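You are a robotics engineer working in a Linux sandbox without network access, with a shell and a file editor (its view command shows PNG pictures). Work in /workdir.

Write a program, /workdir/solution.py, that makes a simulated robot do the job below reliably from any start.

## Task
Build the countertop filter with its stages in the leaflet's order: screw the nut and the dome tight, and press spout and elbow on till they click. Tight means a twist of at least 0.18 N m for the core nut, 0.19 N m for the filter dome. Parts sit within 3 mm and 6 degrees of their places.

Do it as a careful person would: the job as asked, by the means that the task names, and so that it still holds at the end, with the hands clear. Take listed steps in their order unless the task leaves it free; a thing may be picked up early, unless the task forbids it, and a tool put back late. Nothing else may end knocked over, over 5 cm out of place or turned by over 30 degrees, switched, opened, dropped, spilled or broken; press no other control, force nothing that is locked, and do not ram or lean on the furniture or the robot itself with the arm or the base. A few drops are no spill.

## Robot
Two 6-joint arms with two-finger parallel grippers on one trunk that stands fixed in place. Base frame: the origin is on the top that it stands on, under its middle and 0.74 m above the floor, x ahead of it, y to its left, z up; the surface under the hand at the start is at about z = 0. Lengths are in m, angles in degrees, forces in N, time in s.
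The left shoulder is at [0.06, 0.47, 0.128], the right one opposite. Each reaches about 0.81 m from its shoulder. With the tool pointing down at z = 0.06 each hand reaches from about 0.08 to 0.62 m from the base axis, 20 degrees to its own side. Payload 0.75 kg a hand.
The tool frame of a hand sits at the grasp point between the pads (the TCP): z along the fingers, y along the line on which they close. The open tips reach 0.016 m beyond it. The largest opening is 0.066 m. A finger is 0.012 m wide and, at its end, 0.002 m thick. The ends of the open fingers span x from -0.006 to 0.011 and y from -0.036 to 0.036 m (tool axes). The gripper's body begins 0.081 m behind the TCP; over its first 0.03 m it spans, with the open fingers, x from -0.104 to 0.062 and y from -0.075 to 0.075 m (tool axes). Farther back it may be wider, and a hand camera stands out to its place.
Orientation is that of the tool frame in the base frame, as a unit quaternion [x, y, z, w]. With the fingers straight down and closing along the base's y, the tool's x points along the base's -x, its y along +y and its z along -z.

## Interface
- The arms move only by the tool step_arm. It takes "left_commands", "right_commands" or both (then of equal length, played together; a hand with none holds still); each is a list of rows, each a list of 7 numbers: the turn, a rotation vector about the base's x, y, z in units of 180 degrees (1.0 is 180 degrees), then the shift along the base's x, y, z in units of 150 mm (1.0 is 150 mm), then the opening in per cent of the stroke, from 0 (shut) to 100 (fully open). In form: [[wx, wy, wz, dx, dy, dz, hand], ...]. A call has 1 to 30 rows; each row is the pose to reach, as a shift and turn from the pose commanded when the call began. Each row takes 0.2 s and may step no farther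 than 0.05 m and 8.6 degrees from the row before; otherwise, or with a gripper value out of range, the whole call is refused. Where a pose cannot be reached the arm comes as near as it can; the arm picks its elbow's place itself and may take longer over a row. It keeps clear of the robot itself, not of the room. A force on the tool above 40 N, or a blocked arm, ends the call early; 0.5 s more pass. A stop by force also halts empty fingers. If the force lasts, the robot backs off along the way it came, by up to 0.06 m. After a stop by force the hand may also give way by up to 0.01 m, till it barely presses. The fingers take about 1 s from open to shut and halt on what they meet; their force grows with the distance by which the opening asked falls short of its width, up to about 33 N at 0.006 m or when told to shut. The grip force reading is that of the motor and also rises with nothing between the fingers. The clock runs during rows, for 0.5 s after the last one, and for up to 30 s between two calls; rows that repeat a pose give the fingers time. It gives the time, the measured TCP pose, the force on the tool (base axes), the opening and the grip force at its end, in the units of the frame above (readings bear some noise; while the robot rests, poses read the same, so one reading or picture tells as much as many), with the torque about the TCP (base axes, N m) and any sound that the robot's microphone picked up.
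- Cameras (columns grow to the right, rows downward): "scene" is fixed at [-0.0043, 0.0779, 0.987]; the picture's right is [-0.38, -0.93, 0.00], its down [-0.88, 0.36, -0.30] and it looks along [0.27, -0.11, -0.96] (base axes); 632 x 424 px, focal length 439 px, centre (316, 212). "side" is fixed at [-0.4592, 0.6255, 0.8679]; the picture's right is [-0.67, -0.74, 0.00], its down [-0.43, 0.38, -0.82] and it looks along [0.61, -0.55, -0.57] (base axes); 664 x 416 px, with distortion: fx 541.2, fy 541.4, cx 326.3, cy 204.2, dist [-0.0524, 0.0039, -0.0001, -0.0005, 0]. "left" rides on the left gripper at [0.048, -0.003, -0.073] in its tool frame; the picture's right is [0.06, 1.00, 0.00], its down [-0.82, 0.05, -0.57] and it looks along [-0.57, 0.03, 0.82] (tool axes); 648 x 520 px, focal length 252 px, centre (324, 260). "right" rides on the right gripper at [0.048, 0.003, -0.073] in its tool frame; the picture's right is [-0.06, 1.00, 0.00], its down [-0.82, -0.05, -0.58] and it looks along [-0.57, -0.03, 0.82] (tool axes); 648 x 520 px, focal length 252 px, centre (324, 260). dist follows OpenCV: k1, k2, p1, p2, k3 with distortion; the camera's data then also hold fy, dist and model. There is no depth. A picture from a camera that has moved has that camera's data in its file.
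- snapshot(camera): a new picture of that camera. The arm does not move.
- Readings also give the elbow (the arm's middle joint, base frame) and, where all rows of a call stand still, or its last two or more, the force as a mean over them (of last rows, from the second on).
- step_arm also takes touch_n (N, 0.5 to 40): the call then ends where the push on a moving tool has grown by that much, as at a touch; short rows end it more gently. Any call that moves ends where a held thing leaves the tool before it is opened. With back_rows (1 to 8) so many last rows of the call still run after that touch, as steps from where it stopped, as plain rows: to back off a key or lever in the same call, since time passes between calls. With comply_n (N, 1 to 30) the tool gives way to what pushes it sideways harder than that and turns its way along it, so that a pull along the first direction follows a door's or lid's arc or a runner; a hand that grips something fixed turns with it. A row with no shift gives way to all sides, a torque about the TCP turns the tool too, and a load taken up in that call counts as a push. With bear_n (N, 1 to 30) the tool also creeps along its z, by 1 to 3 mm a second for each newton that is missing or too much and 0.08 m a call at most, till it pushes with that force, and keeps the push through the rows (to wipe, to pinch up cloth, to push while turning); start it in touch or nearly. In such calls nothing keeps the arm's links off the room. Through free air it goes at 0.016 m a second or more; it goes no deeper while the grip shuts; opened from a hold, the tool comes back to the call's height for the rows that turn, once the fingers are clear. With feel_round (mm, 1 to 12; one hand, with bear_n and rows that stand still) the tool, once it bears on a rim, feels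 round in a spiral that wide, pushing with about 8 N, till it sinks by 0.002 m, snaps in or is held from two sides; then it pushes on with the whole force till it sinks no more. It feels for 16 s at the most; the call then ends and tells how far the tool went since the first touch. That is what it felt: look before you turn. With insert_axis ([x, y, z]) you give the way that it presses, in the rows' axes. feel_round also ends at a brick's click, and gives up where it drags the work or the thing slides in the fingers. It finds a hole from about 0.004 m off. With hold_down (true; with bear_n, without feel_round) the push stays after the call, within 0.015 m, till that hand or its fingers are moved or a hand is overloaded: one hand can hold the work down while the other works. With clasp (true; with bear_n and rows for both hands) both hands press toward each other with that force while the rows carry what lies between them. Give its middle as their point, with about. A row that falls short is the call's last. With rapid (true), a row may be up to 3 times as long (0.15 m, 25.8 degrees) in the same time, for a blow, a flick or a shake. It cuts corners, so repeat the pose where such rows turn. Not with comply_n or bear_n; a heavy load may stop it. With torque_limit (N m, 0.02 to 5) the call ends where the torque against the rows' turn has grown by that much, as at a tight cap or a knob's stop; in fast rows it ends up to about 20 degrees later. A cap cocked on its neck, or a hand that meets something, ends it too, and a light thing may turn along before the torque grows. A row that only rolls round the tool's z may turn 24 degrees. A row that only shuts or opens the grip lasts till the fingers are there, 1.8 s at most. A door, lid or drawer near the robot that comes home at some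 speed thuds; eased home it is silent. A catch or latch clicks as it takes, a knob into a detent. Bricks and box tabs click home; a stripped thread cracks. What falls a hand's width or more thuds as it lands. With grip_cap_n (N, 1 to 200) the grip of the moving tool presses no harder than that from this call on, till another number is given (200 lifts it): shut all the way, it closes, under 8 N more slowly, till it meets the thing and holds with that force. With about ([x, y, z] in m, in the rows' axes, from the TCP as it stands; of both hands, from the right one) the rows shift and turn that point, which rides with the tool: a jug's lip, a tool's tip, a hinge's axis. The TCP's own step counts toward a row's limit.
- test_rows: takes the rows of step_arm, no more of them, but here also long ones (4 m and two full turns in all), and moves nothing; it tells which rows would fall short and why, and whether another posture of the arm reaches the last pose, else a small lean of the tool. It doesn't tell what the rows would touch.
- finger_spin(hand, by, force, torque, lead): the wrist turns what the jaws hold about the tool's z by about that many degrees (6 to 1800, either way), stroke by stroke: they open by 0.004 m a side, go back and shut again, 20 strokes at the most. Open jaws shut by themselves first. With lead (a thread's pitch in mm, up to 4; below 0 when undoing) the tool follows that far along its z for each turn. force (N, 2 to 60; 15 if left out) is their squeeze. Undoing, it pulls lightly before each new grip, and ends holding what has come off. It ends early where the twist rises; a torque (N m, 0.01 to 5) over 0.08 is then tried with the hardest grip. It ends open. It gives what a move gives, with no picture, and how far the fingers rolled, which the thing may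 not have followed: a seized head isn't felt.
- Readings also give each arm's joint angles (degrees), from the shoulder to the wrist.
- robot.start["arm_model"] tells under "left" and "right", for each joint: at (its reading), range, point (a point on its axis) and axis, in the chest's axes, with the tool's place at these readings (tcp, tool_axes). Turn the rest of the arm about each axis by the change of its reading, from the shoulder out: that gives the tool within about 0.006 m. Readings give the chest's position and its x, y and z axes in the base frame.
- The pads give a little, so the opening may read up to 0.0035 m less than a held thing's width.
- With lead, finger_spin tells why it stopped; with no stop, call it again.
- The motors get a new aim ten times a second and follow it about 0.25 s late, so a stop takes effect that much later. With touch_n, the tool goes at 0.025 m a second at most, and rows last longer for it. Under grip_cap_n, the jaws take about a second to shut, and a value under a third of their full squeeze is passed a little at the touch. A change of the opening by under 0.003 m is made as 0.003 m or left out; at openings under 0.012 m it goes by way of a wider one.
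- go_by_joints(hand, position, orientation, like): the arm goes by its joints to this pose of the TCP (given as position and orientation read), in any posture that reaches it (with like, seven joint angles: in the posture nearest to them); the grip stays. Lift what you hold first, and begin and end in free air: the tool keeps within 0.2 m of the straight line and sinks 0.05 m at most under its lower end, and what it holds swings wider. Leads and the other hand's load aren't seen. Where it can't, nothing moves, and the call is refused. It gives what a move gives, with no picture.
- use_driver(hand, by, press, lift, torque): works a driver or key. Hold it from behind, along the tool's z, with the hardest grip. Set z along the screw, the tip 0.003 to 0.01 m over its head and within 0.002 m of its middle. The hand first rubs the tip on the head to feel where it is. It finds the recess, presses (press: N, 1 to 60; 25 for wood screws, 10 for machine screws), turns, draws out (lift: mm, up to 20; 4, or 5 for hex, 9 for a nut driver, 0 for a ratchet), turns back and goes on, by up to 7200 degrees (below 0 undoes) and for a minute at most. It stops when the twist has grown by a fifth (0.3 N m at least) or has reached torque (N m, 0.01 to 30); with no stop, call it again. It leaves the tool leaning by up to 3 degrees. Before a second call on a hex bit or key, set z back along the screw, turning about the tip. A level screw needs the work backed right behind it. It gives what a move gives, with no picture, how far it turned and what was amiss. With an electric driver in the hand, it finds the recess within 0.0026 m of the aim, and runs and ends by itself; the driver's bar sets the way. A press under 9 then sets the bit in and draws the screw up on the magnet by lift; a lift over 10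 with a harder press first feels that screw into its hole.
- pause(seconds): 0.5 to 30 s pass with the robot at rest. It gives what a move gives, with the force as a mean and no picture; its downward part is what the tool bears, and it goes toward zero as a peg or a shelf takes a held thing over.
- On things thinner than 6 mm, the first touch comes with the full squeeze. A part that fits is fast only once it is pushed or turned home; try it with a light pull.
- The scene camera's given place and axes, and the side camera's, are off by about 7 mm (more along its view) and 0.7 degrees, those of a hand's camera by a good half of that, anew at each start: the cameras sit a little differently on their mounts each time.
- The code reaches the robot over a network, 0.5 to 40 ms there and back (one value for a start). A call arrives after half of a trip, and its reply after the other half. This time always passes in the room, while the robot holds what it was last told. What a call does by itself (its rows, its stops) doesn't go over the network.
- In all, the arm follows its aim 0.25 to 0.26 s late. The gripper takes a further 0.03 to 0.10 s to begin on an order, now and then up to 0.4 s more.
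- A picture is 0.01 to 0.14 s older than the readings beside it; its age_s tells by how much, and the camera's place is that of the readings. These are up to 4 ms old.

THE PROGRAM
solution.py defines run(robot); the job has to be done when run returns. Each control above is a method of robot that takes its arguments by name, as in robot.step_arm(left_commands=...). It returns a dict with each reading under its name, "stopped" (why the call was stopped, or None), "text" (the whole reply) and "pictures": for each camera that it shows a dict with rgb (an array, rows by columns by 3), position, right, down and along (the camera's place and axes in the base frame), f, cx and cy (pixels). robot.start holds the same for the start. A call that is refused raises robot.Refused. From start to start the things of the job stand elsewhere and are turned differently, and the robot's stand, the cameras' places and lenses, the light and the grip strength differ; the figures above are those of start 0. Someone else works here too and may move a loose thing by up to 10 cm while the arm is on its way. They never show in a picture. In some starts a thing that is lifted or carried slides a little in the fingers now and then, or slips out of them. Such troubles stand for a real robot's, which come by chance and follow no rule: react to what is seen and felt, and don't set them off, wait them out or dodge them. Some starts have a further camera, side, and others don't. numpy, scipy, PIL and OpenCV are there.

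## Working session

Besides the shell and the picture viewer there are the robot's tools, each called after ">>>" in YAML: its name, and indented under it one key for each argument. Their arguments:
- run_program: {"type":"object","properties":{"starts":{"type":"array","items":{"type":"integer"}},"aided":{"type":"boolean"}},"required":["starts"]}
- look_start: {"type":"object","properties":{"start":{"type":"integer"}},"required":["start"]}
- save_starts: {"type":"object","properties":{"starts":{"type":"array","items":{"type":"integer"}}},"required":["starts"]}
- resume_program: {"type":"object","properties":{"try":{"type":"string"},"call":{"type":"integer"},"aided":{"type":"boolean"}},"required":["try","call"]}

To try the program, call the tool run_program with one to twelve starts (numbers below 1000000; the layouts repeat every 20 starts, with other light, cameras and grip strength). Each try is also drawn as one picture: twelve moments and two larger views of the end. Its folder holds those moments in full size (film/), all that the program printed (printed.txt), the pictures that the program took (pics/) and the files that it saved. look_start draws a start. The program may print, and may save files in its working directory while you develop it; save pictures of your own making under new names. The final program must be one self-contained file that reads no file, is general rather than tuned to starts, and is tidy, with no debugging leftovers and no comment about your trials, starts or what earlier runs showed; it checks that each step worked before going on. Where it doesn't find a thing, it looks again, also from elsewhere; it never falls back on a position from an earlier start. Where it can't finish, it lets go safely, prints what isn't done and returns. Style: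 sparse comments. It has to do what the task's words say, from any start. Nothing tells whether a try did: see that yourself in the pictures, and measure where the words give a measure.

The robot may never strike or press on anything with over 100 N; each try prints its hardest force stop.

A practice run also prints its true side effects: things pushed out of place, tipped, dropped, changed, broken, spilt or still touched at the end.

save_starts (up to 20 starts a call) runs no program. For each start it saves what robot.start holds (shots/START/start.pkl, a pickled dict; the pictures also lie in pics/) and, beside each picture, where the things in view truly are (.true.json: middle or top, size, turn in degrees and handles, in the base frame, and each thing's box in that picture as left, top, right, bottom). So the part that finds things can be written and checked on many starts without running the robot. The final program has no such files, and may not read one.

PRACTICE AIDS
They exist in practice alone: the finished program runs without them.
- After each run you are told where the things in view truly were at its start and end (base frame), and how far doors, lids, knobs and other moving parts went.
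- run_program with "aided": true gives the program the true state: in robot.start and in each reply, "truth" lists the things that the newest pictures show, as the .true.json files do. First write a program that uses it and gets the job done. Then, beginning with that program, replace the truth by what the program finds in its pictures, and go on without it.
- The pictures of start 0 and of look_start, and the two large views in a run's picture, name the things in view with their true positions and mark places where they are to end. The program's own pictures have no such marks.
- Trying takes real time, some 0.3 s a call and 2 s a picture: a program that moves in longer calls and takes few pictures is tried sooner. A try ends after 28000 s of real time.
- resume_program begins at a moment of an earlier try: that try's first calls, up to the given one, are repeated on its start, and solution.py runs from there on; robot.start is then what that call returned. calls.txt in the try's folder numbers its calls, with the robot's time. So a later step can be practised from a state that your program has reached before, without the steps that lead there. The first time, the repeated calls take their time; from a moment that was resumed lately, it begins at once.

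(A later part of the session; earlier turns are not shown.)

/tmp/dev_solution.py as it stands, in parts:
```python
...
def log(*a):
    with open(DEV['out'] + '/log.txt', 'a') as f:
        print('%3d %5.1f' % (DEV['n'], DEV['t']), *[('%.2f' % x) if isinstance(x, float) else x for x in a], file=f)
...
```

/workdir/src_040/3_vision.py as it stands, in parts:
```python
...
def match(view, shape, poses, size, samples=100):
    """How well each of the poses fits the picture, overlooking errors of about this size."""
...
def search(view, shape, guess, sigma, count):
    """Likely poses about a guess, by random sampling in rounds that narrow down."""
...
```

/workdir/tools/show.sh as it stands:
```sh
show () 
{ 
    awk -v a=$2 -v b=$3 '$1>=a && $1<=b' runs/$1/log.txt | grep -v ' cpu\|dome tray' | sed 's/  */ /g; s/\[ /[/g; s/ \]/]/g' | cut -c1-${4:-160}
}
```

View /workdir/v/a.png

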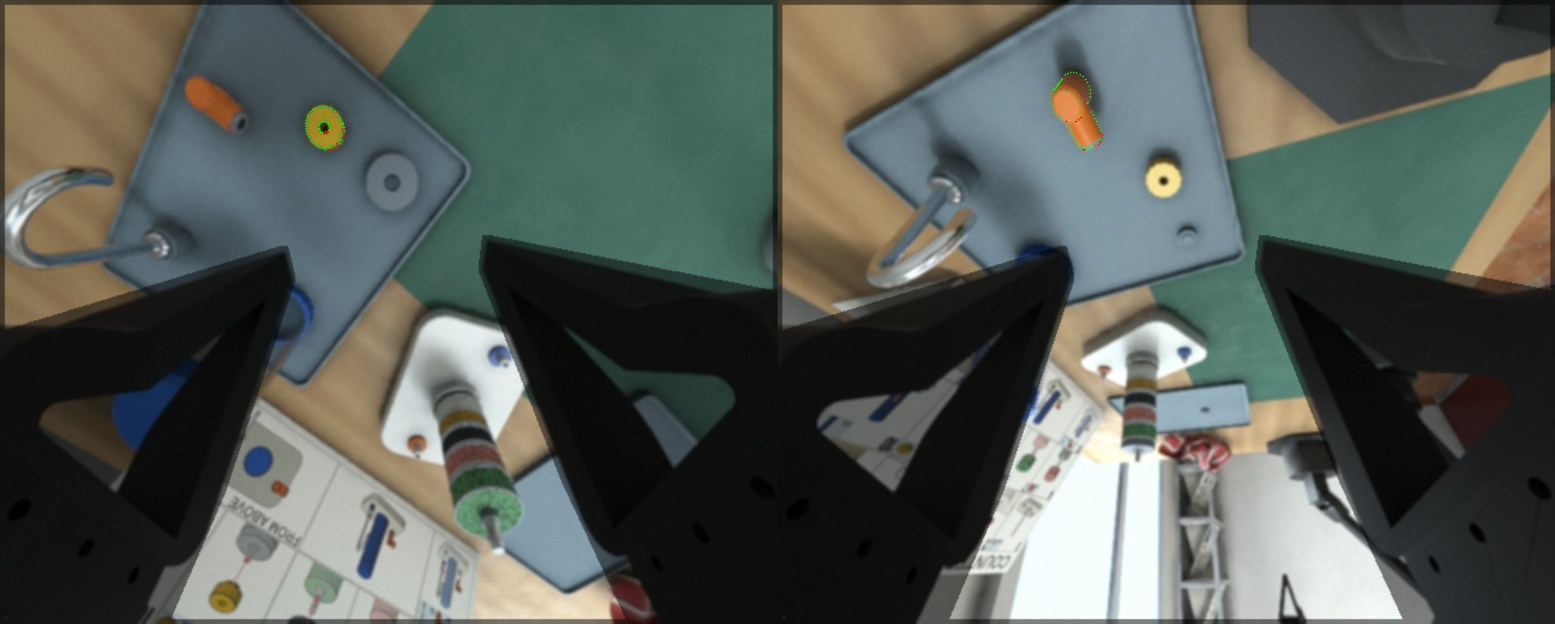

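```bash
cd /workdir; cat > tools/w7.py <<'EOF'
import glob,re,collections,numpy as np
R=collections.defaultdict(list)
for f in glob.glob('/workdir/runs/03[4-8]_*/log.txt')+glob.glob('/workdir/runs/04*/log.txt'):
    cur='?'
    for l in open(f):
        m=re.search(r'===== (core seal|\w+ stage|pressure plate|core nut|filter dome|spout|inlet elbow)',l)
        if m: cur=m[1]
        m=re.match(r' *(\d+) +[\d.]+ (spot [a-z ]+?|seated) q ([\d.]+) n (\d+) c ([\d.]+)',l)
        if m and float(m[3])>0.6: R[m[2] if m[2]!='seated' else 'seated '+cur].append((float(m[5]),f.split('/')[-2][-7:]+':'+m[1]))
for k,v in sorted(R.items()):
    v.sort(); print(k,len(v),'med',v[len(v)//2][0],[(a,b) for a,b in v[:5]])
EOF
python3 tools/w7.py; . tools/show.sh; show 045_start227 480 600 150 | grep -v "settle" | head -150
```

```text
seated ? 1 med 0.66 [(0.66, 'start28:478')]
seated alloy stage 45 med 0.41 [(0.29, 'tart235:156'), (0.3, 'start70:153'), (0.34, 'start31:134'), (0.36, 'tart244:212'), (0.37, 'start41:147')]
seated carbon stage 45 med 0.67 [(0.03, 'start28:169'), (0.48, 'start28:203'), (0.49, 'start43:223'), (0.49, 'start70:185'), (0.52, 'start24:231')]
seated core nut 397 med 0.59 [(0.21, 'start37:414'), (0.25, 'start23:436'), (0.26, 'start43:468'), (0.3, 'start32:499'), (0.3, 'tart202:445')]
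seated core seal 114 med 0.44 [(0.27, 'start70:67'), (0.28, 'start70:78'), (0.29, 'start46:108'), (0.31, 'tart208:104'), (0.32, 'start31:74')]
seated filter dome 225 med 0.76 [(0.34, 'tart244:586'), (0.35, 'start31:469'), (0.38, 'start40:595'), (0.39, 'tart217:581'), (0.4, 'start23:530')]
seated inlet elbow 112 med 0.41 [(0.14, 'start23:738'), (0.14, 'start26:892'), (0.14, 'start63:821'), (0.15, 'start23:680'), (0.15, 'start28:714')]
seated mineral stage 45 med 0.6 [(0.37, 'start70:216'), (0.45, 'start56:237'), (0.49, 'tart235:227'), (0.51, 'start31:210'), (0.51, 'start46:254')]
seated pressure plate 44 med 0.76 [(0.46, 'start32:365'), (0.49, 'start26:531'), (0.49, 'start28:326'), (0.53, 'start46:344'), (0.53, 'start70:309')]
seated sediment stage 45 med 0.53 [(0.25, 'start24:153'), (0.32, 'start28:117'), (0.33, 'start70:120'), (0.35, 'start46:147'), (0.36, 'start28:119')]
seated spout 125 med 0.46 [(0.12, 'tart208:766'), (0.21, 'start29:662'), (0.25, 'start70:649'), (0.31, 'start22:633'), (0.31, 'start22:647')]
seated stone stage 45 med 0.5 [(0.31, 'start70:253'), (0.34, 'start28:252'), (0.35, 'start43:297'), (0.37, 'start24:309'), (0.38, 'start28:275')]
spot alloy stage 98 med 0.72 [(0.52, 'tart235:122'), (0.55, 'start31:109'), (0.55, 'start42:114'), (0.56, 'tart202:113'), (0.56, 'tart217:108')]
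spot carbon stage 179 med 0.66 [(0.32, 'start24:97'), (0.33, 'start24:81'), (0.34, 'start24:20'), (0.35, 'start24:120'), (0.36, 'start24:20')]
spot core nut 100 med 0.82 [(0.13, 'tart241:367'), (0.13, 'tart241:367'), (0.13, 'tart241:381'), (0.13, 'tart241:381'), (0.14, 'tart241:337')]
spot core seal 48 med 0.81 [(0.65, 'start46:20'), (0.65, 'tart244:20'), (0.66, 'start43:20'), (0.7, 'start28:20'), (0.7, 'start28:20')]
spot filter dome 91 med 0.68 [(0.42, 'start51:439'), (0.43, 'start22:472'), (0.44, 'start63:562'), (0.45, 'start42:439'), (0.46, 'start63:498')]
spot inlet elbow 141 med 0.59 [(0.16, 'start28:674'), (0.16, 'tart218:668'), (0.18, 'start35:721'), (0.18, 'tart240:694'), (0.19, 'start24:726')]
spot mineral stage 224 med 0.72 [(0.38, 'start47:74'), (0.45, 'start47:20'), (0.46, 'start46:110'), (0.46, 'start47:155'), (0.48, 'start47:194')]
spot pressure plate 44 med 0.81 [(0.45, 'start26:501'), (0.46, 'start23:278'), (0.48, 'start22:268'), (0.54, 'start32:335'), (0.63, 'start28:297')]
spot sediment stage 98 med 0.74 [(0.27, 'tart235:20'), (0.45, 'start24:65'), (0.55, 'start24:81'), (0.58, 'start28:83'), (0.59, 'start28:89')]
spot spout 192 med 0.6 [(0.12, 'start22:631'), (0.12, 'start42:584'), (0.12, 'start48:637'), (0.12, 'start48:653'), (0.12, 'tart208:772')]
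spot stone stage 286 med 0.7 [(0.4, 'start47:20'), (0.41, 'start47:194'), (0.41, 'start47:74'), (0.42, 'start47:115'), (0.42, 'start47:235')]
480 722.0 base q 0.81 n 459 c 0.18 [217.28 -41.84 0.01] tilt [0.19 0.05] yaw -110.7 moved [0.19 -0.07 0.28]
480 722.0 seated q 0.72 n 85 c 0.71 [217.61 -42.07 150.09] tilt [0. -0.] yaw -110.7 off [0.33 -0.23 0.09] [0. 0. 0.]
489 732.5 ===== filter dome
489 732.5 travel right [336.88 -293.47 281.4] margin 31.8 [56.83 102.46] 12
491 735.9 spot filter dome q 0.87 n 135 c 0.63 [367.05 -271.97 1.73] tilt [0.29 0.02] yaw -0.0
491 735.9 plan filter dome [0 33] 0.00 0.63
491 735.9 travel right [367.13 -272.02 190.25] margin 4.0 [106.12 9.03] 12
493 740.6 filter dome q 0.75 n 143 c 0.88 [366.18 -272.03 2.32] tilt [0.48 -0.07] yaw 0.0 moved [-0.87 -0.05 0.59]
495 742.7 lower 19.94 push 1.0 [-0.53 0.09] [0.03 -0.22 -0.15] [7. 5. 1.4] 65.80
496 744.0 lower 10.60 push -0.1 [0.75 0.06] [-0.08 0.18 0.17] [1.3 -0.7 3.6] 65.80
497 745.4 lower 2.82 push 1.2 [-0.45 0.65] [0.26 -0.29 0.17] [-0.3 0.1 2.6] 65.80
498 746.5 lower 0.58 push 0.6 [-0.07 0.8] [-0.13 0.04 0.06] [7. 4.7 0.8] 65.80
499 748.1 gripped 56.70 17.30
500 749.4 travel right [187.74 -82.04 341.11] margin 1.5 [24.67 16.76] 19
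502 754.0 held q 0.81 n 150 c 0.50 [-1.23 -0.79 0.27] tilt [0.53 0.69] yaw -2.1 turned [-0.7 0.52 -2.11]
502 754.0 base q 1.00 n 53 c 0.29 [217.93 -41.62 0.09] tilt [0.05 0.07] yaw -111.0 moved [0.65 0.22 0.09]
502 754.0 misplaced [50.42 178.43 1.19]
509 761.4 held q 0.81 n 149 c 0.48 [0.05 0.26 0.09] tilt [0. 0.46] yaw -1.6 turned [-0.46 -0. -1.6]
509 761.4 base q 0.77 n 285 c 0.21 [216.7 -46.13 0.14] tilt [-0.55 0.06] yaw -110.8 moved [-1.4 -4.74 0.05]
509 761.4 misplaced [5.94 170.01 0.31]
513 765.2 held q 0.83 n 150 c 0.48 [-0.31 0.06 0.16] tilt [0.1 -0.65] yaw 2.3 turned [0.65 0.09 2.33]
513 765.2 base q 0.81 n 209 c 0.25 [216.49 -46.41 0.14] tilt [-0.78 0.06] yaw -110.7 moved [1.42 -0.46 0.01]
513 765.2 misplaced [1.22 169.65 0.39]
515 767.0 held q 0.83 n 150 c 0.50 [0.21 -0.29 -0.2] tilt [-0.05 0.75] yaw -1.9 turned [-0.75 -0.06 -1.86]
515 767.0 base q 0.63 n 167 c 0.28 [216.63 -46.7 0.1] tilt [-0.24 0.06] yaw -110.7 moved [2.44 -0.47 -0.03]
515 767.0 misplaced [1.65 169.55 0.34]
520 772.9 held q 0.81 n 150 c 0.48 [0.21 0.1 -0.15] tilt [-0.07 0.06] yaw -1.0 turned [-0.05 -0.07 -1.]
520 772.9 base q 0.83 n 200 c 0.25 [216.42 -45.74 -0.14] tilt [-0.82 -0.08] yaw -110.9 moved [0.5 0.79 -0.24]
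520 772.9 misplaced [2.96 170.08 0.29]
520 772.9 ===== filter dome above
520 772.9 lower 36.08 push 0.3 [-2.14 0.4] [0.16 0.25 0.07] [-0.2 -1.5 -0.4] 56.70
521 775.1 lower 33.04 push 0.7 [2.06 1.81] [0. 0.15 -0.16] [3.8 10.9 6.7] 56.70
522 776.4 lower 28.48 push -0.4 [-0.21 0.82] [0.1 -0.07 0.13] [-0.7 0.9 2.5] 56.70
523 777.8 lower 25.44 push 0.7 [-0.81 -0.93] [-0.15 -0.07 0.06] [3.3 11.6 5.7] 56.70
524 779.1 lower 20.43 push -2.2 [-0.21 0.35] [-0.05 -0. 0.14] [5.6 10.9 5.6] 56.70
525 780.4 lower 17.01 push 0.4 [0.3 -0.83] [-0.02 0.04 -0.16] [4.7 10.9 4.9] 56.70
526 781.7 lower 15.73 push 1.0 [1.1 0.7] [-0.15 0.25 -0.09] [3.6 10.4 7.2] 56.70
527 783.0 lower 15.66 push 2.9 [0.41 -0.36] [-0.83 0.27 -0.12] [0.9 2.5 12.7] 56.70
528 783.9 lower 15.53 push 7.0 [0.41 -0.47] [-0.53 0.02 -0.15] [-3.8 -6.4 4.7] 56.70
528 783.9 missed [-0.18 0.89] next [0. -0.5]
536 792.2 lower 21.85 push -0.6 [0.88 -0.2] [-0.08 0.14 -0.24] [4.9 11.7 6.1] 56.70
537 793.5 lower 19.45 push 1.2 [-0.4 0.29] [-0.18 0.2 0.23] [4.1 11. 5.4] 56.70
538 794.9 lower 15.84 push 0.3 [-0.39 0.15] [-0.2 -0.22 0.29] [4.1 11.5 6.5] 56.70
539 796.2 lower 15.64 push 2.7 [0.51 0.85] [-0.58 0.53 -0.02] [3.8 8. 7.9] 56.70
540 797.2 lower 15.58 push 7.6 [-0.48 0.56] [-0.19 0.06 0.05] [-3.3 -8.2 3.8] 56.70
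540 797.2 missed [-0.23 -0.09] next [1. -0.5]
543 800.7 lower 21.90 push 0.2 [0.31 0.64] [0.22 -0.26 0.18] [-3.5 -8.6 -8.6] 56.70
544 802.0 lower 19.47 push 1.1 [-0.99 -0.29] [-0.07 0.25 0.25] [3.5 11.9 6.1] 56.70
545 803.4 lower 15.68 push 0.2 [-0.08 -0.14] [-0.16 0.09 -0.19] [2.8 10.3 3.7] 56.70
546 804.8 lower 15.51 push 2.9 [0.63 0.67] [-0.51 0.03 -0.31] [3.9 9.4 8.] 56.70
547 805.9 lower 15.40 push 7.9 [0.13 -0.24] [-0.3 -0.12 -0.29] [-3.2 -7.5 3.2] 56.70
547 805.9 missed [1.32 0.09] next [-0.5 -1.5]
550 809.4 lower 22.57 push 1.0 [0.59 -0.1] [0.17 -0.26 -0.34] [-3.6 -10.6 -8.2] 56.70
551 810.7 lower 20.04 push 1.1 [1.09 -0.04] [-0.52 0.04 -0.4] [4.3 11.7 6.7] 56.70
552 812.0 lower 16.32 push 0.2 [-0.09 -0.49] [0.06 0.1 -0.06] [1.7 0.6 2.3] 56.70
553 813.3 lower 15.61 push 2.4 [0.21 0.43] [0.07 0.1 -0.08] [4.1 9.2 6.6] 56.70
554 814.6 lower 15.57 push 2.9 [0.81 0.85] [-0.72 0.32 -0.06] [4.3 7.8 9.4] 56.70
555 815.8 lower 15.67 push 8.1 [0.31 -0.57] [-0.51 0.17 -0.04] [-2.5 -6.7 6.3] 56.70
555 815.8 missed [-0.14 -1.19] next [-1.5 0.]
558 819.5 lower 21.57 push -0.1 [-0.02 0.73] [-0.57 -0.01 0.03] [-2.7 -9.5 -8.4] 56.70
559 820.8 lower 17.72 push 0.2 [-0.01 -0.07] [0.32 -0.16 0.03] [-0.8 -3. -0.9] 56.70
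560 822.1 lower 15.92 push 1.6 [-0.5 0.41] [-0.48 0.33 -0.02] [5.1 11.7 5.8] 56.70
561 823.5 lower 15.73 push 2.8 [-0.4 0.61] [-0.32 0.28 -0.] [-2.5 -8.4 0.1] 56.70
562 824.4 lower 15.74 push 7.8 [-0.61 -0.1] [-0.17 0.24 0.01] [-1.5 -7. 4.5] 56.70
562 824.4 missed [-0.07 0.93] next [-2. 0.]
567 829.7 lower 21.88 push 0.1 [0.27 -0.57] [0.41 -0.11 -0.04] [-3.4 -10.9 -8.8] 56.70
568 831.0 lower 19.41 push 1.1 [0.86 -1.43] [-0.11 -0.12 -0.05] [4.8 10.8 6.3] 56.70
569 832.4 lower 16.14 push 0.5 [0.48 1.27] [-0.14 0.11 0.32] [3.8 12.2 6.] 56.70
570 833.7 lower 15.88 push 2.8 [-0.9 0.53] [-0.71 0.18 0.3] [0. 1.3 10.1] 56.70
571 834.8 lower 15.92 push 7.9 [-0.81 0.] [-0.43 0.21 0.14] [-1.6 -7.9 3.7] 56.70
571 834.8 missed [-2.17 -0.87] next [1. -1.5]
578 842.0 lower 23.26 push 1.0 [-0.69 -0.34] [-0.16 -0.22 -0.] [4.4 11. 6.3] 56.70
579 843.3 lower 19.16 push 1.0 [0.61 -0.81] [-0.22 -0.09 -0.07] [5.2 11.5 6.3] 56.70
580 844.6 lower 16.18 push 0.7 [0.71 0.14] [0.01 0.46 -0.14] [5.4 10.4 6.7] 56.70
581 845.9 lower 15.72 push 2.6 [-0.46 1.62] [-0.23 -0.11 0.13] [0.6 2.7 0.3] 56.70
582 847.0 lower 15.86 push 7.8 [-0.57 0.08] [0.03 -0.09 0.07] [-2. -8.9 3.5] 56.70
582 847.0 missed [1.59 -1.67] next [-1.5 1.]
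586 851.5 TROUBLE the filter dome is held up above its seat
589 855.2 travel right [200.1 -460. 287.9] margin 4.0 [41.57 -43.55] 23
591 860.6 base [217.41 -41.97 -0.01] -109.08 [0.72, 0.73, 0.72] [0.03 -0.03 -0.19]
591 860.6 inlet elbow [254. -391.]
591 860.6 travel right [186.73 -82.81 340.98] margin 3.2 [-41.31 16.52] 21
593 873.5 held q 0.85 n 150 c 0.50 [-0.04 -0.41 -0.2] tilt [1.29 1.42] yaw -5.3 turned [-1.48 1.22 -5.31]
593 873.5 base q 1.00 n 48 c 0.29 [217.98 -41.68 0.09] tilt [0.07 0.09] yaw -110.7 moved [0.57 0.29 0.1]
593 873.5 misplaced [55.08 178.66 1.69]
600 880.7 held q 0.82 n 150 c 0.48 [0.16 -0.03 -0.01] tilt [0.12 1.8] yaw -6.7 turned [-1.81 0.01 -6.69]
600 880.7 base q 0.83 n 257 c 0.20 [216.99 -45.44 -0.06] tilt [-0.69 -0.13] yaw -110.9 moved [-1.19 -4.04 -0.16]
600 880.7 misplaced [3.84 171.23 0.23]
```

```bash
cd /workdir; . tools/show.sh; show 045_start227 600 1060 170 | grep -v "settle\|lower\|travel" | cut -c1-150 | head -130; python3 tools/fits.py 3 0.5 0,0,1296,1040 045_start227/509_base 045_start227/520_base 045_start227/520_held 2>&1 | tail -3; cat tools/fits.py
```

```text
600 880.7 held q 0.82 n 150 c 0.48 [0.16 -0.03 -0.01] tilt [0.12 1.8] yaw -6.7 turned [-1.81 0.01 -6.69]
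600 880.7 base q 0.83 n 257 c 0.20 [216.99 -45.44 -0.06] tilt [-0.69 -0.13] yaw -110.9 moved [-1.19 -4.04 -0.16]
600 880.7 misplaced [3.84 171.23 0.23]
607 887.1 held q 0.85 n 150 c 0.45 [-0.34 -0.07 0.14] tilt [0.39 2.43] yaw -7.6 turned [-2.45 0.23 -7.57]
607 887.1 base q 0.74 n 228 c 0.24 [215.66 -45.88 -0.3] tilt [-0.42 -0.12] yaw -111.9 moved [0.74 -0.06 -0.22]
607 887.1 misplaced [1.09 171.94 0.1]
610 890.0 held q 0.83 n 150 c 0.43 [-0.07 -0.29 0.22] tilt [0.17 1.77] yaw -5.7 turned [-1.78 0.08 -5.71]
610 890.0 base q 0.73 n 239 c 0.24 [215.93 -46.2 -0.49] tilt [-0.54 -0.16] yaw -111.8 moved [1.53 0.04 -0.19]
610 890.0 misplaced [1.46 170.82 0.25]
614 893.6 held q 0.87 n 151 c 0.44 [0.16 -0.22 -0.11] tilt [0.1 1.56] yaw -5.2 turned [-1.56 0.03 -5.22]
614 893.6 base q 0.76 n 194 c 0.24 [216.13 -46.39 -0.51] tilt [-0.69 0.01] yaw -110.9 moved [1.81 0.3 -0.01]
614 893.6 misplaced [1.45 169. 0.17]
614 893.6 ===== filter dome above
622 904.7 missed [0.57 0.33] next [-0.5 -0.5]
630 914.2 missed [-1.39 -0.23] next [0.5 -1.]
639 924.6 missed [2.06 -1.65] next [0. -0.5]
651 938.1 missed [-0.02 0.27] next [0. -1.5]
658 946.7 missed [-0.62 -0.57] next [0. 1.5]
666 956.2 missed [-0.04 0.01] next [0. 2.]
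674 965.9 missed [-1.16 2.89] next [1.5 1.]
677 969.4 TROUBLE the filter dome is held up above its seat
682 978.5 base [217.35 -41.98 -0.01] -109.24 [0.72, 0.73, 0.72] [0.03 -0.03 -0.19]
682 978.5 inlet elbow [254. -391.]
684 991.2 held q 0.83 n 152 c 0.49 [0.07 0.32 -0.36] tilt [0.79 1.49] yaw -5.0 turned [-1.52 0.72 -5.]
684 991.2 base q 1.00 n 45 c 0.29 [217.93 -41.8 0.12] tilt [0.05 0.07] yaw -110.8 moved [0.58 0.17 0.13]
684 991.2 misplaced [55.11 175.14 1.96]
691 998.4 held q 0.84 n 151 c 0.47 [0.17 -0.39 -0.03] tilt [0.08 1.07] yaw -3.4 turned [-1.07 0.04 -3.38]
691 998.4 base q 0.77 n 153 c 0.26 [219.23 -40.86 0.02] tilt [0.04 -0.03] yaw -110.8 moved [1.14 0.72 -0.1]
691 998.4 misplaced [3.62 169.43 0.42]
698 1004.8 held q 0.82 n 150 c 0.45 [0.06 -0.09 -0.05] tilt [0.04 1.65] yaw -5.1 turned [-1.65 -0.04 -5.13]
698 1004.8 base q 0.75 n 243 c 0.22 [218.7 -42.11 0.31] tilt [0.18 0.25] yaw -110.8 moved [-0.64 -1.16 0.29]
698 1004.8 misplaced [2.62 168.36 0.07]
703 1009.5 held q 0.85 n 151 c 0.45 [-0.05 -0.03 0.09] tilt [0.1 0.95] yaw -3.1 turned [-0.95 0.08 -3.13]
703 1009.5 base q 0.75 n 211 c 0.26 [218.62 -42.11 0.5] tilt [0.23 0.34] yaw -110.8 moved [-0.61 -0.74 0.2]
703 1009.5 misplaced [1.33 169.67 0.22]
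704 1009.5 held q 0.84 n 151 c 0.47 [-0.09 0.13 -0.09] tilt [0.22 2.06] yaw -6.6 turned [-2.07 0.1 -6.55]
704 1009.5 base q 0.76 n 282 c 0.20 [216.15 -45.69 0.23] tilt [-0.31 -0.1] yaw -112.0 moved [-3.16 -4.58 -0.27]
704 1009.5 misplaced [6.22 170.16 0.22]
704 1009.5 ===== filter dome above
712 1021.6 missed [0.64 -0.09] next [-0.5 0.]
721 1031.8 missed [-0.56 0.34] next [-0.5 -1.]
728 1040.5 missed [0.68 -1.63] next [0. 1.5]
735 1049.4 missed [-0.46 2.68] next [-1.5 -0.5]
743 1059.1 missed [-1.54 -1.04] next [1. 1.]
752 1069.7 missed [0.74 0.25] next [-1.5 1.]
765 1084.1 missed [-0.75 0.45] next [1.5 1.]
769 1088.5 TROUBLE the filter dome is held up above its seat
786 1115.7 base [217.6 -41.87 -0.01] -109.05 [0.73, 0.76, 0.68] [0.03 -0.03 -0.19]
786 1115.7 filter dome [374. -262.]
786 1115.7 inlet elbow [254. -391.]
788 1127.8 base q 0.89 n 183 c 0.28 [216.97 -41.47 -0.04] tilt [0.07 0.] yaw -110.6 moved [-0.64 0.4 -0.03]
788 1127.8 (wide search, near had 0.13)
788 1127.8 seated q 0.33 n 67 c 0.10 [227.21 -55.61 105.96] tilt [0. -0.01] yaw -110.6 off [10.25 -14.14 82.] [0.01 0. -0.]
788 1127.8 seek: the filter dome is not to be seen on the base
790 1131.8 base q 1.00 n 135 c 0.27 [217.38 -41.53 0.48] tilt [-0.2 -0.15] yaw -110.7 moved [0.41 -0.06 0.52]
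790 1131.8 (wide search, near had 0.37)
790 1131.8 seated q 0.48 n 69 c 0.06 [215.77 -52.05 -2.4] tilt [-0. -0.] yaw -110.7 off [-1.61 -10.52 -26.87] [0. -0. -0.]
790 1131.8 seek: the filter dome is not to be seen on the base
792 1137.3 base q 0.99 n 113 c 0.28 [217.01 -41.65 0.81] tilt [0.07 -0.06] yaw -110.7 moved [-0.37 -0.12 0.34]
792 1137.3 (wide search, near had 0.39)
792 1137.3 seated q 0.55 n 69 c 0.04 [208.64 -28.91 6.] tilt [-0. 0.01] yaw -110.7 off [-8.38 12.74 -18.82] [-0.01 -0. -0.]
792 1137.3 seek: the filter dome is not to be seen on the base
792 1137.3 ===== filter dome
794 1141.6 spot filter dome q 0.77 n 127 c 0.65 [367.91 -269.56 1.62] tilt [0.26 0.03] yaw -0.0
794 1141.6 plan filter dome [0 34] 0.00 0.65
796 1145.8 filter dome q 0.72 n 148 c 0.83 [367.34 -269.88 2.48] tilt [0.44 -0.02] yaw 0.0 moved [-0.57 -0.32 0.86]
803 1153.5 gripped 56.70 19.40
806 1159.4 held q 0.79 n 150 c 0.52 [-1.39 0.54 0.12] tilt [0.47 0.55] yaw -1.8 turned [-0.56 0.46 -1.79]
806 1159.4 base q 0.98 n 46 c 0.29 [217.91 -41.27 0.42] tilt [0.03 -0.01] yaw -110.6 moved [0.89 0.38 -0.4]
806 1159.4 misplaced [50.56 179.79 0.94]
813 1166.6 held q 0.82 n 150 c 0.50 [-0.58 -0.18 0.56] tilt [0.23 0.73] yaw -2.2 turned [-0.73 0.22 -2.24]
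813 1166.6 base q 0.81 n 261 c 0.22 [217.23 -45.94 0.34] tilt [-0.43 -0.13] yaw -110.7 moved [-0.75 -4.64 -0.08]
813 1166.6 misplaced [5.27 169.12 0.42]
819 1172.2 held q 0.79 n 150 c 0.51 [0.25 -0.12 0.04] tilt [-0.09 0.74] yaw -2.5 turned [-0.74 -0.1 -2.46]
819 1172.2 base q 0.86 n 198 c 0.26 [216.61 -46.44 0.08] tilt [-0.5 0.] yaw -110.6 moved [0.63 -0.11 -0.26]
819 1172.2 misplaced [0.68 168.61 0.11]
819 1172.2 ===== filter dome above
827 1183.3 missed [0.57 -0.59] next [-0.5 0.5]
851 1212.0 missed [0.47 0.86] next [-0.5 -0.5]
861 1224.2 missed [-0.71 0.07] next [0.5 -1.]
868 1232.9 missed [0.16 -2.14] next [1. -0.5]
877 1243.7 missed [0.64 1.] next [1. -0.5]
887 1255.7 missed [-0.23 0.56] next [1. -1.]
897 1267.2 missed [1.1 -0.96] next [-1.5 -0.5]
909 1280.4 missed [-1.43 -0.07] next [2. 0.]
915 1286.7 TROUBLE the filter dome is held up above its seat
920 1298.0 base [217.99 -41.62 0.07] -108.54 [0.76, 0.75, 0.75] [0.03 -0.03 -0.19]
920 1298.0 inlet elbow [254. -391.]
922 1311.5 held q 0.66 n 148 c 0.46 [0. 0.08 -0.99] tilt [-2.36 1.51] yaw -0.2 turned [-1.51 -2.37 -0.21]
922 1311.5 base q 1.00 n 60 c 0.29 [217.99 -41.94 0.13] tilt [0.02 0.06] yaw -110.8 moved [-0. -0.33 0.07]
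922 1311.5 misplaced [45.88 177.54 1.61]
927 1317.5 held q 0.75 n 150 c 0.49 [-0.11 0.2 -0.77] tilt [2.38 -0.76] yaw -1.7 turned [0.72 2.39 -1.72]
927 1317.5 base q 0.85 n 60 c 0.28 [218.21 -41.91 0.26] tilt [-0.03 -0.] yaw -110.7 moved [0.16 -0.14 0.12]
927 1317.5 misplaced [6.58 171.11 2.67]
934 1324.1 held q 0.76 n 150 c 0.48 [-0.18 0.03 1.08] tilt [-2.65 0.03] yaw -2.2 turned [0.02 -2.65 -2.17]
934 1324.1 base q 0.76 n 360 c 0.18 [218.33 -41.89 0.5] tilt [0.06 0.07] yaw -110.7 moved [0.2 0.02 0.24]
934 1324.1 misplaced [9.84 170.41 3.]
937 1326.9 held q 0.74 n 149 c 0.48 [0.02 0. -0.4] tilt [1.21 -0.8] yaw -1.0 turned [0.79 1.22 -0.99]
937 1326.9 base q 0.87 n 91 c 0.28 [218.17 -41.96 0.33] tilt [-0.02 0.02] yaw -110.8 moved [-0.34 -0.27 -0.16]
937 1326.9 misplaced [5.68 170.57 1.81]
939 1328.7 held q 0.71 n 149 c 0.48 [0.08 0.13 -0.02] tilt [-0.21 0.15] yaw -1.1 turned [-0.15 -0.21 -1.08]
939 1328.7 base q 0.76 n 196 c 0.26 [218.33 -41.76 0.66] tilt [-0.24 0.01] yaw -110.7 moved [0.23 0.15 0.33]
939 1328.7 misplaced [1.33 170.55 0.26]
939 1328.7 ===== filter dome above
974 1374.1 missed [-1.16 -1.84] next [0. 0.]
988 1388.3 base q 0.97 n 40 c 0.28 [217.22 -41.24 -0.01] tilt [0. -0.04] yaw -110.3 moved [-0.39 0.48 -0.67]
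988 1388.3 seated q 0.93 n 58 c 0.53 [216.78 -42.11 30.77] tilt [-0. -0.] yaw -110.3 off [-0.44 -0.87 6.79] [0. -0. -0.]
1000 1403.8 grip [216.42 -42.13 197.78] tilt [-0.16 -0.08] j5 -165.1 [0.6 1.1 0.3] [0.19, 0.31, 0.05] w 56.7 push 0.0
1001 1405.3 push [216.51 -42.15 197.63] tilt [-0.27 0.12] j5 -165.2 [2.4 8.1 12.] [-0.34, -0.07, -0.03] w 56.7 push 8.9
1002 1411.2 turned [216.71 -42.39 193.88] tilt [0.5 0.2] j5 164.4 [-1. -1.5 1.7] [-0.05, -0.47, 0.16] w 56.7 push 8.9
1005 1413.0 base q 0.99 n 84 c 0.27 [215.85 -41.62 -0.11] tilt [0.04 -0.08] yaw -110.3 moved [-1.38 -0.38 -0.1]
1005 1413.0 seated q 0.98 n 60 c 0.80 [216.48 -41.98 27.09] tilt [0. -0.] yaw -110.3 off [0.63 -0.36 3.2] [0. 0. 0.]
1014 1426.5 grip [216.21 -42.49 192.63] tilt [0.26 0.15] j5 -164.5 [-0.2 0. 0.4] [-0.05, -0.4, -0.09] w 57.0 push 0.0
1015 1428.0 push [216.21 -42.39 192.53] tilt [0.26 0.15] j5 -164.5 [1.5 5.1 8.6] [-0.2, -0.06, -0.03] w 57.0 push 8.9
1016 1437.9 turned [216.6 -42.95 188.94] tilt [0.99 0.5] j5 164.1 [-3.3 -5.1 -0.2] [0.16, -0.71, 0.11] w 57.0 push 8.9
1019 1439.8 base q 1.00 n 83 c 0.27 [214. -42.77 -0.26] tilt [0.04 -0.03] yaw -109.0 moved [-1.85 -1.16 -0.14]
1019 1439.8 seated q 0.96 n 57 c 0.82 [214.55 -42.85 24.77] tilt [0. 0.] yaw -109.0 off [0.55 -0.07 1.03] [-0. 0. 0.]
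1030 1455.4 grip [214.8 -42.71 189.92] tilt [0.32 0.32] j5 -164.0 [-0.8 -0.8 0.8] [0.03, -0.26, -0.02] w 56.3 push 0.0
1031 1456.9 push [214.7 -42.71 189.82] tilt [0.32 0.32] j5 -164.0 [3.4 6.2 12.6] [-0.34, 0.01, 0.05] w 56.3 push 8.9
1032 1459.3 >> step_arm ['stopped in row 5 (right hand): the torque grew by the amount asked; the commanded pose is now the measured one']
1032 1459.3 turned [214.75 -42.52 189.56] tilt [-0.35 -0.27] j5 -118.4 [0. -1.1 0.1] [-0.08, 0.29, -0.39] w 56.3 push 0.0
1035 1461.3 base q 1.00 n 94 c 0.26 [214.37 -41.88 -0.05] tilt [0.06 -0.16] yaw -108.7 moved [0.38 0.89 0.2]
1035 1461.3 seated q 0.95 n 61 c 0.82 [214.91 -42.59 23.79] tilt [0. -0.] yaw -108.7 off [0.54 -0.71 -0.15] [0. 0. 0.]
1038 1465.0 ===== filter dome snug
1050 1477.8 grip [215.67 -42.01 189.55] tilt [0.2 -0.01] j5 -118.6 [-1. -2.9 -0.6] [0.32, -0.06, 0.02] w 56.3 push 0.0
1051 1479.5 push [215.86 -42.32 189.34] tilt [0.2 -0.01] j5 -118.7 [1.1 2.7 12.2] [0.1, 0.09, 0.05] w 56.3 push 11.8
1052 1483.5 >> step_arm ['stopped in row 10 (right hand): the torque grew by the amount asked; the commanded pose is now the measured one']
1052 1483.5 turned [215.52 -42.58 189.02] tilt [0.41 -0.26] j5 -103.6 [-1.6 -1.6 0.4] [-0.1, -0.31, -0.46] w 56.3 push 0.0
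1055 1485.3 base q 0.98 n 87 c 0.27 [214.41 -41.8 -0.22] tilt [0.03 -0.] yaw -108.8 moved [0.04 0.08 -0.17]
1055 1485.3 seated q 0.98 n 60 c 0.84 [214.91 -42.59 23.71] tilt [0. -0.] yaw -108.8 off [0.5 -0.79 -0.06] [0. 0. 0.]
import sys,cv2,numpy as np
# usage: fits.py cols scale x0,y0,x1,y1(orig px) run/name ...
cols,sc=int(sys.argv[1]),float(sys.argv[2]); box=[2*int(v) for v in sys.argv[3].split(',')]
ims=[]
for a in sys.argv[4:]:
    r,n=a.split('/'); im=cv2.imread(f'/workdir/runs/{r}/fits/{n}.jpg')[box[1]:box[3],box[0]:box[2]]
    im=cv2.resize(im,None,fx=sc/2,fy=sc/2,interpolation=cv2.INTER_AREA if sc<2 else cv2.INTER_CUBIC); cv2.putText(im,a,(3,14),0,0.5,(0,255,255),1); ims.append(im)
while len(ims)%cols: ims.append(0*ims[0])
cv2.imwrite('/workdir/v/a.png',np.vstack([np.hstack(ims[i:i+cols]) for i in range(0,len(ims),cols)]))
```

```bash
cd /workdir && ls && wc -l src/* && cat src/7*
```

```text
__pycache__
exp
pics
runs
shots
solution.py
src
src_030
src_031
src_033
src_034
src_035
src_037
src_038
src_039
src_040
start0
tools
v
   68 src/0_dev.txt
  115 src/1_geometry.py
  195 src/2_shapes.py
  239 src/3_vision.py
  309 src/4_arm.py
   96 src/5_parts.py
  161 src/6_job.py
  245 src/7_sight.py
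  228 src/8_work.py
  260 src/9_job.py
 1916 total


def squared(tube):
    """A tube lies true between the pads, however it was taken."""
    axis = tube[:3, 2]
    tube = frame(PAD, rotation(np.cross(axis, unit(axis * (X + Z))))) @ frame(-PAD) @ tube
    return frame(-transform(tube, (PAD - tube[:3, 3]) @ tube[:3, 2] * Z)[1] * Y) @ tube


TABLE = np.array([[0.08, -0.55], [0.55, 0.55]])

# The ways in which the spout may be turned and lean while it is loose.
LEANS = np.concatenate([1.5 * ring * spokes(Z, max(6 * ring, 1)) for ring in range(4)])
STANCES = (turned(Z, np.arange(0, 360, 2.0))[:, None] @ turned(LEANS, 1.0)).reshape(-1, 4, 4)


def fit_spout(seen, shape, stances):
    """The pose that fits all views best, and its lead over others in which the hook points elsewhere."""
    results = []
    for stance in stances:
        fits = [Fit(view, shape, foot @ stance, spread((1, 1, 2), 1), foot @ stance) for view, foot in seen]
        hooks = [Fit(view, HOOK, fit.pose, spread(0.05, 0.05), fit.pose) for (view, _), fit in zip(seen, fits)]
        whole, hook = (np.mean([fit.quality * fit.count for fit in some]) for some in (fits, hooks))
        yaws = wrap(heading(np.array([fit.pose[:, 0] for fit in fits])) - heading(fits[-1].pose[:, 0]))
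        merit = whole / 165 + hook / len(HOOK.edges) / 2 - yaws.std() / 50
        results.append((merit, hook / len(HOOK.edges), fits[-1].pose @ turned(Z, yaws.mean())))
        results[-1] += (fits,)  #D
    merit, hook, pose = max(results, key=lambda result: result[0])[:3]
    fits = max(results, key=lambda result: result[0])[3]  #D
    rival = max((other[0] for other in results if angle(other[2][:3, 0], pose[:3, 0]) > 3.5), default=0)
    note('spot spout', seen[-1][0], fits[-1], 'hook %.2f lead %.2f' % (hook, merit - rival), heading(np.array([f.pose[:, 0] for f in fits])))  #D
    return pose if hook > 0.55 else None, merit - rival


class Scene(Bench):
    """Finds things in the pictures."""

    def assembly(self):
        shape = Shape().add(BASE)
        for part in self.built:
            shape.add(part.shape, part.seat)
        return shape

    def find_base(self, view):
        """Looks near where it was, and then all over the table."""
        def fitted(guesses):
            return [refine(view, self.assembly(), guess, spread((0.1, 0.1, 4), (3, 3, 0.1))) for guess in guesses]

        fits = []
        if self.base is not None:
            centre, yaws = self.base[:2, 3], heading(self.base[:, 0]) + np.arange(-60, 61, 10)
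            fits = fitted([self.base, *(pose for shape in (BASE, self.assembly())
                                        for pose in scan(view, shape, centre - 0.13, centre + 0.13, 0, yaws, 0.005))])
        if all(fit.quality < 0.6 for fit in fits):
            found = in_any_light(view, lambda: fitted(scan(view, BASE, *TABLE, 0, ALL_ROUND, 0.005, 3)))
            fits += [fit for fit in found if self.base is None or fit.quality > 0.6]
        if not fits:
            raise Trouble('the base is not to be seen')
        self.base = levelled(best_of(fits).pose)
        if best_of(fits).quality > 0.6 and not self.built:
            view.cast = self.cast = view.cast_on(self.base)
        log('base', 1000 * self.base[:3, 3], heading(self.base[:, 0]), [round(float(f.quality), 2) for f in fits], self.cast)  #D

    def survey(self):
        """Finds the base and the loose parts with the scene camera."""
        for arm in self.arms.values():
            self.park(arm)
        view = View(self.robot.snapshot(camera='scene')['pictures']['scene'], self.cast)
        self.find_base(view)
        mask(view, placed(BASE_BULK, self.base))
        for part in self.mounted:
            mask(view, placed(part.bulk, self.where(part)))
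        for part in (DOME, *STAGES, ELBOW, SEAL, NUT, PLATE):
            if part not in self.mounted and part is not self.held:
                yaws = [0] if part.round else np.arange(0, 360, 45)
                for pose in scan(view, part.shape, *TABLE, part.rests, yaws, 0.003):
                    self.places[part] = pose
                    mask(view, placed(part.bulk, pose))
                    log(part.name, 1000 * pose[:2, 3])  #D
        if not any(arm.calibrated for arm in self.arms.values()):
            self.far = max(pose[0, 3] for pose in self.places.values()) + 0.07

    def calibrate(self, arm):
        arm.opening = FULL_OPENING
        arm.find_mount()
        shape, place, sightings = self.assembly(), self.base[:3, 3], []
        for side, lean, reach, roll in ((0, 15, 0.31, 0), (0, 15, 0.29, 60), (0, 15, 0.29, -60), (45, 30, 0.26, 20),
                                        (-45, 30, 0.26, -20), (0, 45, 0.22, 0), (0, 25, 0.25, 0)):
            try:
                view = self.look_at(arm, place + 0.03 * Z, side, lean, reach, roll)
            except Trouble as trouble:
                log(trouble)  #D
                continue
            rough = spread((3, 3, 5), (20, 20, 8)) if len(sightings) < 3 else spread(1.2, 5)
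            fit = best_of(in_any_light(view, lambda: [refine(view, shape, self.base, rough, 4000, 3)]))
            note('base', view, fit)  #D
            if fit.quality > 0.5:
                sightings.append((view, fit))
                self.base, misfits = arm.calibrate(sightings, place)
                arm.cast = np.median([view.cast_on(fit.pose) for view, fit in sightings], axis=0)
                log('cast', arm.cast)  #D
        if len(sightings) < 4 or misfits.max() > 16:
            raise Trouble(f'the {arm.side} camera does not show the base where it should be')
        arm.calibrated = True

    def see_base(self, view, level=0.0):
        """Measures the base, so that its axis is truest at this height."""
        shape, near = self.assembly(), spread((0.3, 0.3, 1.5), (3, 3, 1))
        if self.held is DOME and (glimpse := Fit(view, shape, self.base, near, self.base)).count <= FEW_EDGES:
            if glimpse.quality < 0.5:  # Held by a leaning hand, the dome hides the little that is in view.
                log('   base hidden', glimpse.quality)  #D
                return
        fit = locate(view, shape, self.base, near, spread((0.3, 0.3, 12), (8, 8, 1)))
        note('base', view, fit, 'moved', 1000 * gap(self.base, fit.pose)[3:])  #D
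        if fit.quality < 0.42:
            raise Trouble('the base is not where it was')
        self.base = raised(levelled(fit.pose @ frame(level * Z)), -level)

    def see_held(self, arm, view):
        """Measures how the part sits in the fingers, and leaves it out of the picture."""
        part, place, masked = self.held, view.place, view.free
        if part.round:
            pad, shape, grasp = frame(PAD), part.shape, self.grasp
            near, far = spread(3, 2), spread(12, 5)
        else:
            shape, grasp = part.top, self.taken
            pad = frame(PAD) @ turned(Y, heading((grasp @ part.tube)[[2, 0], 2]))
            roll, slide = (0.01, 3) if part is SPOUT else (0.5 if self.firm else 2.5, 1.2)
            near, far = spread((0.4, 2, roll), (0.8, 0.3, slide)), spread((0.4, 10, 2 * roll), (2.5, 0.3, 2.7 * slide))
        view.free = masked if part is SPOUT else view.bare
        view.place, shape = inverse(pad) @ arm.mount, Shape(shape.roughness).add(shape, inverse(pad) @ grasp)
        fit = locate(view, shape, np.eye(4), near, far, 2 if part.round else 1)
        note('held', view, fit, 'turned', np.degrees(gap(np.eye(4), fit.pose)[:3]))  #D
        if fit.quality < 0.45:
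            raise Trouble(f'the {part.name} is not to be seen in the hand')
        self.grasp = pad @ fit.pose @ inverse(pad) @ grasp
        if np.abs(gap(np.eye(4), fit.pose) / near).max() > 4:
            self.taken = self.grasp
        view.place, view.free = place, masked
        mask(view, placed(part.bulk, arm.tool @ self.grasp))

    def see_seated(self, view, part, least=0.5):
        """Measures the base, and the part on it; returns how far that is above its seat."""
        whole = view.free.copy()
        mask(view, placed(part.bulk, self.where(part)))
        self.see_base(view)
        view.free, guess = whole, self.where(part)
        if part.round:
            guess = raised(self.base @ part.seat, self.mounted[part][2, 3] - part.level)
        tilt, yaw = 0.02 if part.pitch else 5 if part is SEAL else 1.5, 4 if part is ELBOW else 0.01
        if part is SPOUT:
            fit, least = refine(view, part.top, guess, spread((1.5, 1.5, 0.01), (0.7, 0.7, 1.2))), least - 0.1
        else:
            near = spread((tilt, tilt, yaw), (1.5, 1.5, 3))
            fit = locate(view, part.top, guess, near, 3 * near)
        off = gap(self.base @ part.seat, fit.pose)
        note('seated', view, fit, 'off', 1000 * off[3:], np.degrees(off[:3]))  #D
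        if fit.quality < least or fit.colour < 0.12 or np.linalg.norm(off[3:5]) > 0.008 or off[5] < -0.006:
            raise Trouble(f'the {part.name} is not to be seen on the base')
        self.mounted[part] = inverse(self.base) @ fit.pose
        return off[5]

    def seek(self, arm, part):
        """Looks, from several sides, whether a part that has left the hand is on its seat or over it."""
        heights = np.arange(0, part.entry + 0.002 - part.level, 0.002)[:, None] * Z
        self.mounted.pop(part, None)
        for side in (0, 50, -50):
            try:
                middle = transform(self.base @ part.seat, part.height / 2 * Z)
                view = self.look_at(arm, middle, side, 25, 0.27 + part.height / 4)
                poses = frame(heights) @ part.seat
                self.mounted[part] = poses[match(view, part.top, self.base @ poses, 0.002).argmax()]
                self.see_seated(view, part, 0.6)
                self.places.pop(part, None)
                return
            except Trouble as trouble:
                log('   seek:', trouble)  #D
                self.mounted.pop(part, None)

    def spot(self, view, part, reach):
        """Looks for a loose part within reach of where it was. Returns whether it is there."""
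        centre, yaws = self.places[part][:2, 3], [0] if part.round else np.arange(0, 360, 15)
        for pose in scan(view, part.shape, centre - reach, centre + reach, part.rests, yaws, 0.003, 2):
            fit = refine(view, part.shape, pose, spread((0.5, 0.5, 0.01 if part.round else 8), (3, 3, 2)))
            note('spot ' + part.name, view, fit)  #D
            if fit.quality > 0.5 and fit.colour > (0.1 if part is ELBOW else 0.25):
                self.places[part] = levelled(fit.pose)
                return True
        return False

    def spot_foot(self, view, foot):
        """Where the spout's foot is: on the base, or in a socket near this place."""
        if SPOUT in self.mounted:
            self.see_base(view)
            return transform(self.base, SPOUT.seat[:3, 3] + 0.001 * Z)
        for pose in scan(view, SOCKET, foot[:2] - 0.16, foot[:2] + 0.16, SPOUT.rests, [0], 0.003, 3):
            if (fit := refine(view, SOCKET, pose, spread((0.3, 0.3, 0.01), (3, 3, 1)))).quality > 0.6:
                return fit.pose[:3, 3]
        raise Trouble('the spout is not to be seen')

    def see_spout(self, arm):
        """Looks from several sides, till the pictures together leave no doubt about the way the hook points.

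        The spout is too thin for the scene camera. Loose, it stands among the parts that go on last.
        """
        if SPOUT in (*self.places, *self.mounted):
            foot = self.where(SPOUT)[:3, 3]
        else:
            near = [pose for part, pose in self.places.items() if part in (PLATE, NUT, DOME, ELBOW)]
            foot = np.mean(near or [self.taken_from], axis=0)[:3, 3]
        dome = placed(DOME.bulk, self.where(DOME)) if DOME in (*self.places, *self.mounted) else ()
        shape = SPOUT.shape if SPOUT in self.mounted else SOCKETED
        seen, scores, pose = [], 0, None
        for side, lean in ((-20, 25), (20, 25), (-50, 30), (50, 30), (0, 10), (0, 40)):
            try:
                view = self.look_at(arm, foot + 0.11 * Z, side, lean, 0.26, past=dome)
                foot = self.spot_foot(view, foot)
            except Trouble as trouble:
                log('   see spout:', trouble)  #D
                continue
            seen.append((view, frame(foot)))
            scores += match(view, UPPER_SPOUT, frame(foot) @ STANCES, 0.002, 120)
            if len(seen) > 1:
                pose, lead = fit_spout(seen, shape, STANCES[np.argsort(-scores)[:30]])
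                if pose is not None and lead > (0.2 if SPOUT in self.mounted else 0.12) - 0.03 * len(seen):
                    break
        if pose is None:
            raise Trouble('the spout is not to be seen')
        if SPOUT in self.mounted:
            self.mounted[SPOUT] = inverse(self.base) @ pose
        else:
            self.places[SPOUT] = pose

    def inspect(self, arm, part):
        """Looks over the part and its neighbours before the hand goes down among them."""
        if part not in self.places:
            raise Trouble(f'the {part.name} is not to be seen')
        arm.opening = FULL_OPENING
        target = self.places[part][:3, 3]
        view = self.look_at(arm, target + part.height / 3 * Z, 0, 15, 0.27 + part.height / 4)
        for other, pose in list(self.places.items()):
            shown = view.free[view.index(view.project(pose[:3, 3] + other.height / 3 * Z))]
            if other is not SPOUT and (other is part or shown and np.linalg.norm(pose[:3, 3] - target) < 0.2):
                if not (self.spot(view, other, 0.018) or self.spot(view, other, 0.13)) and other is part:
                    raise Trouble(f'the {part.name} is not where it was')
```

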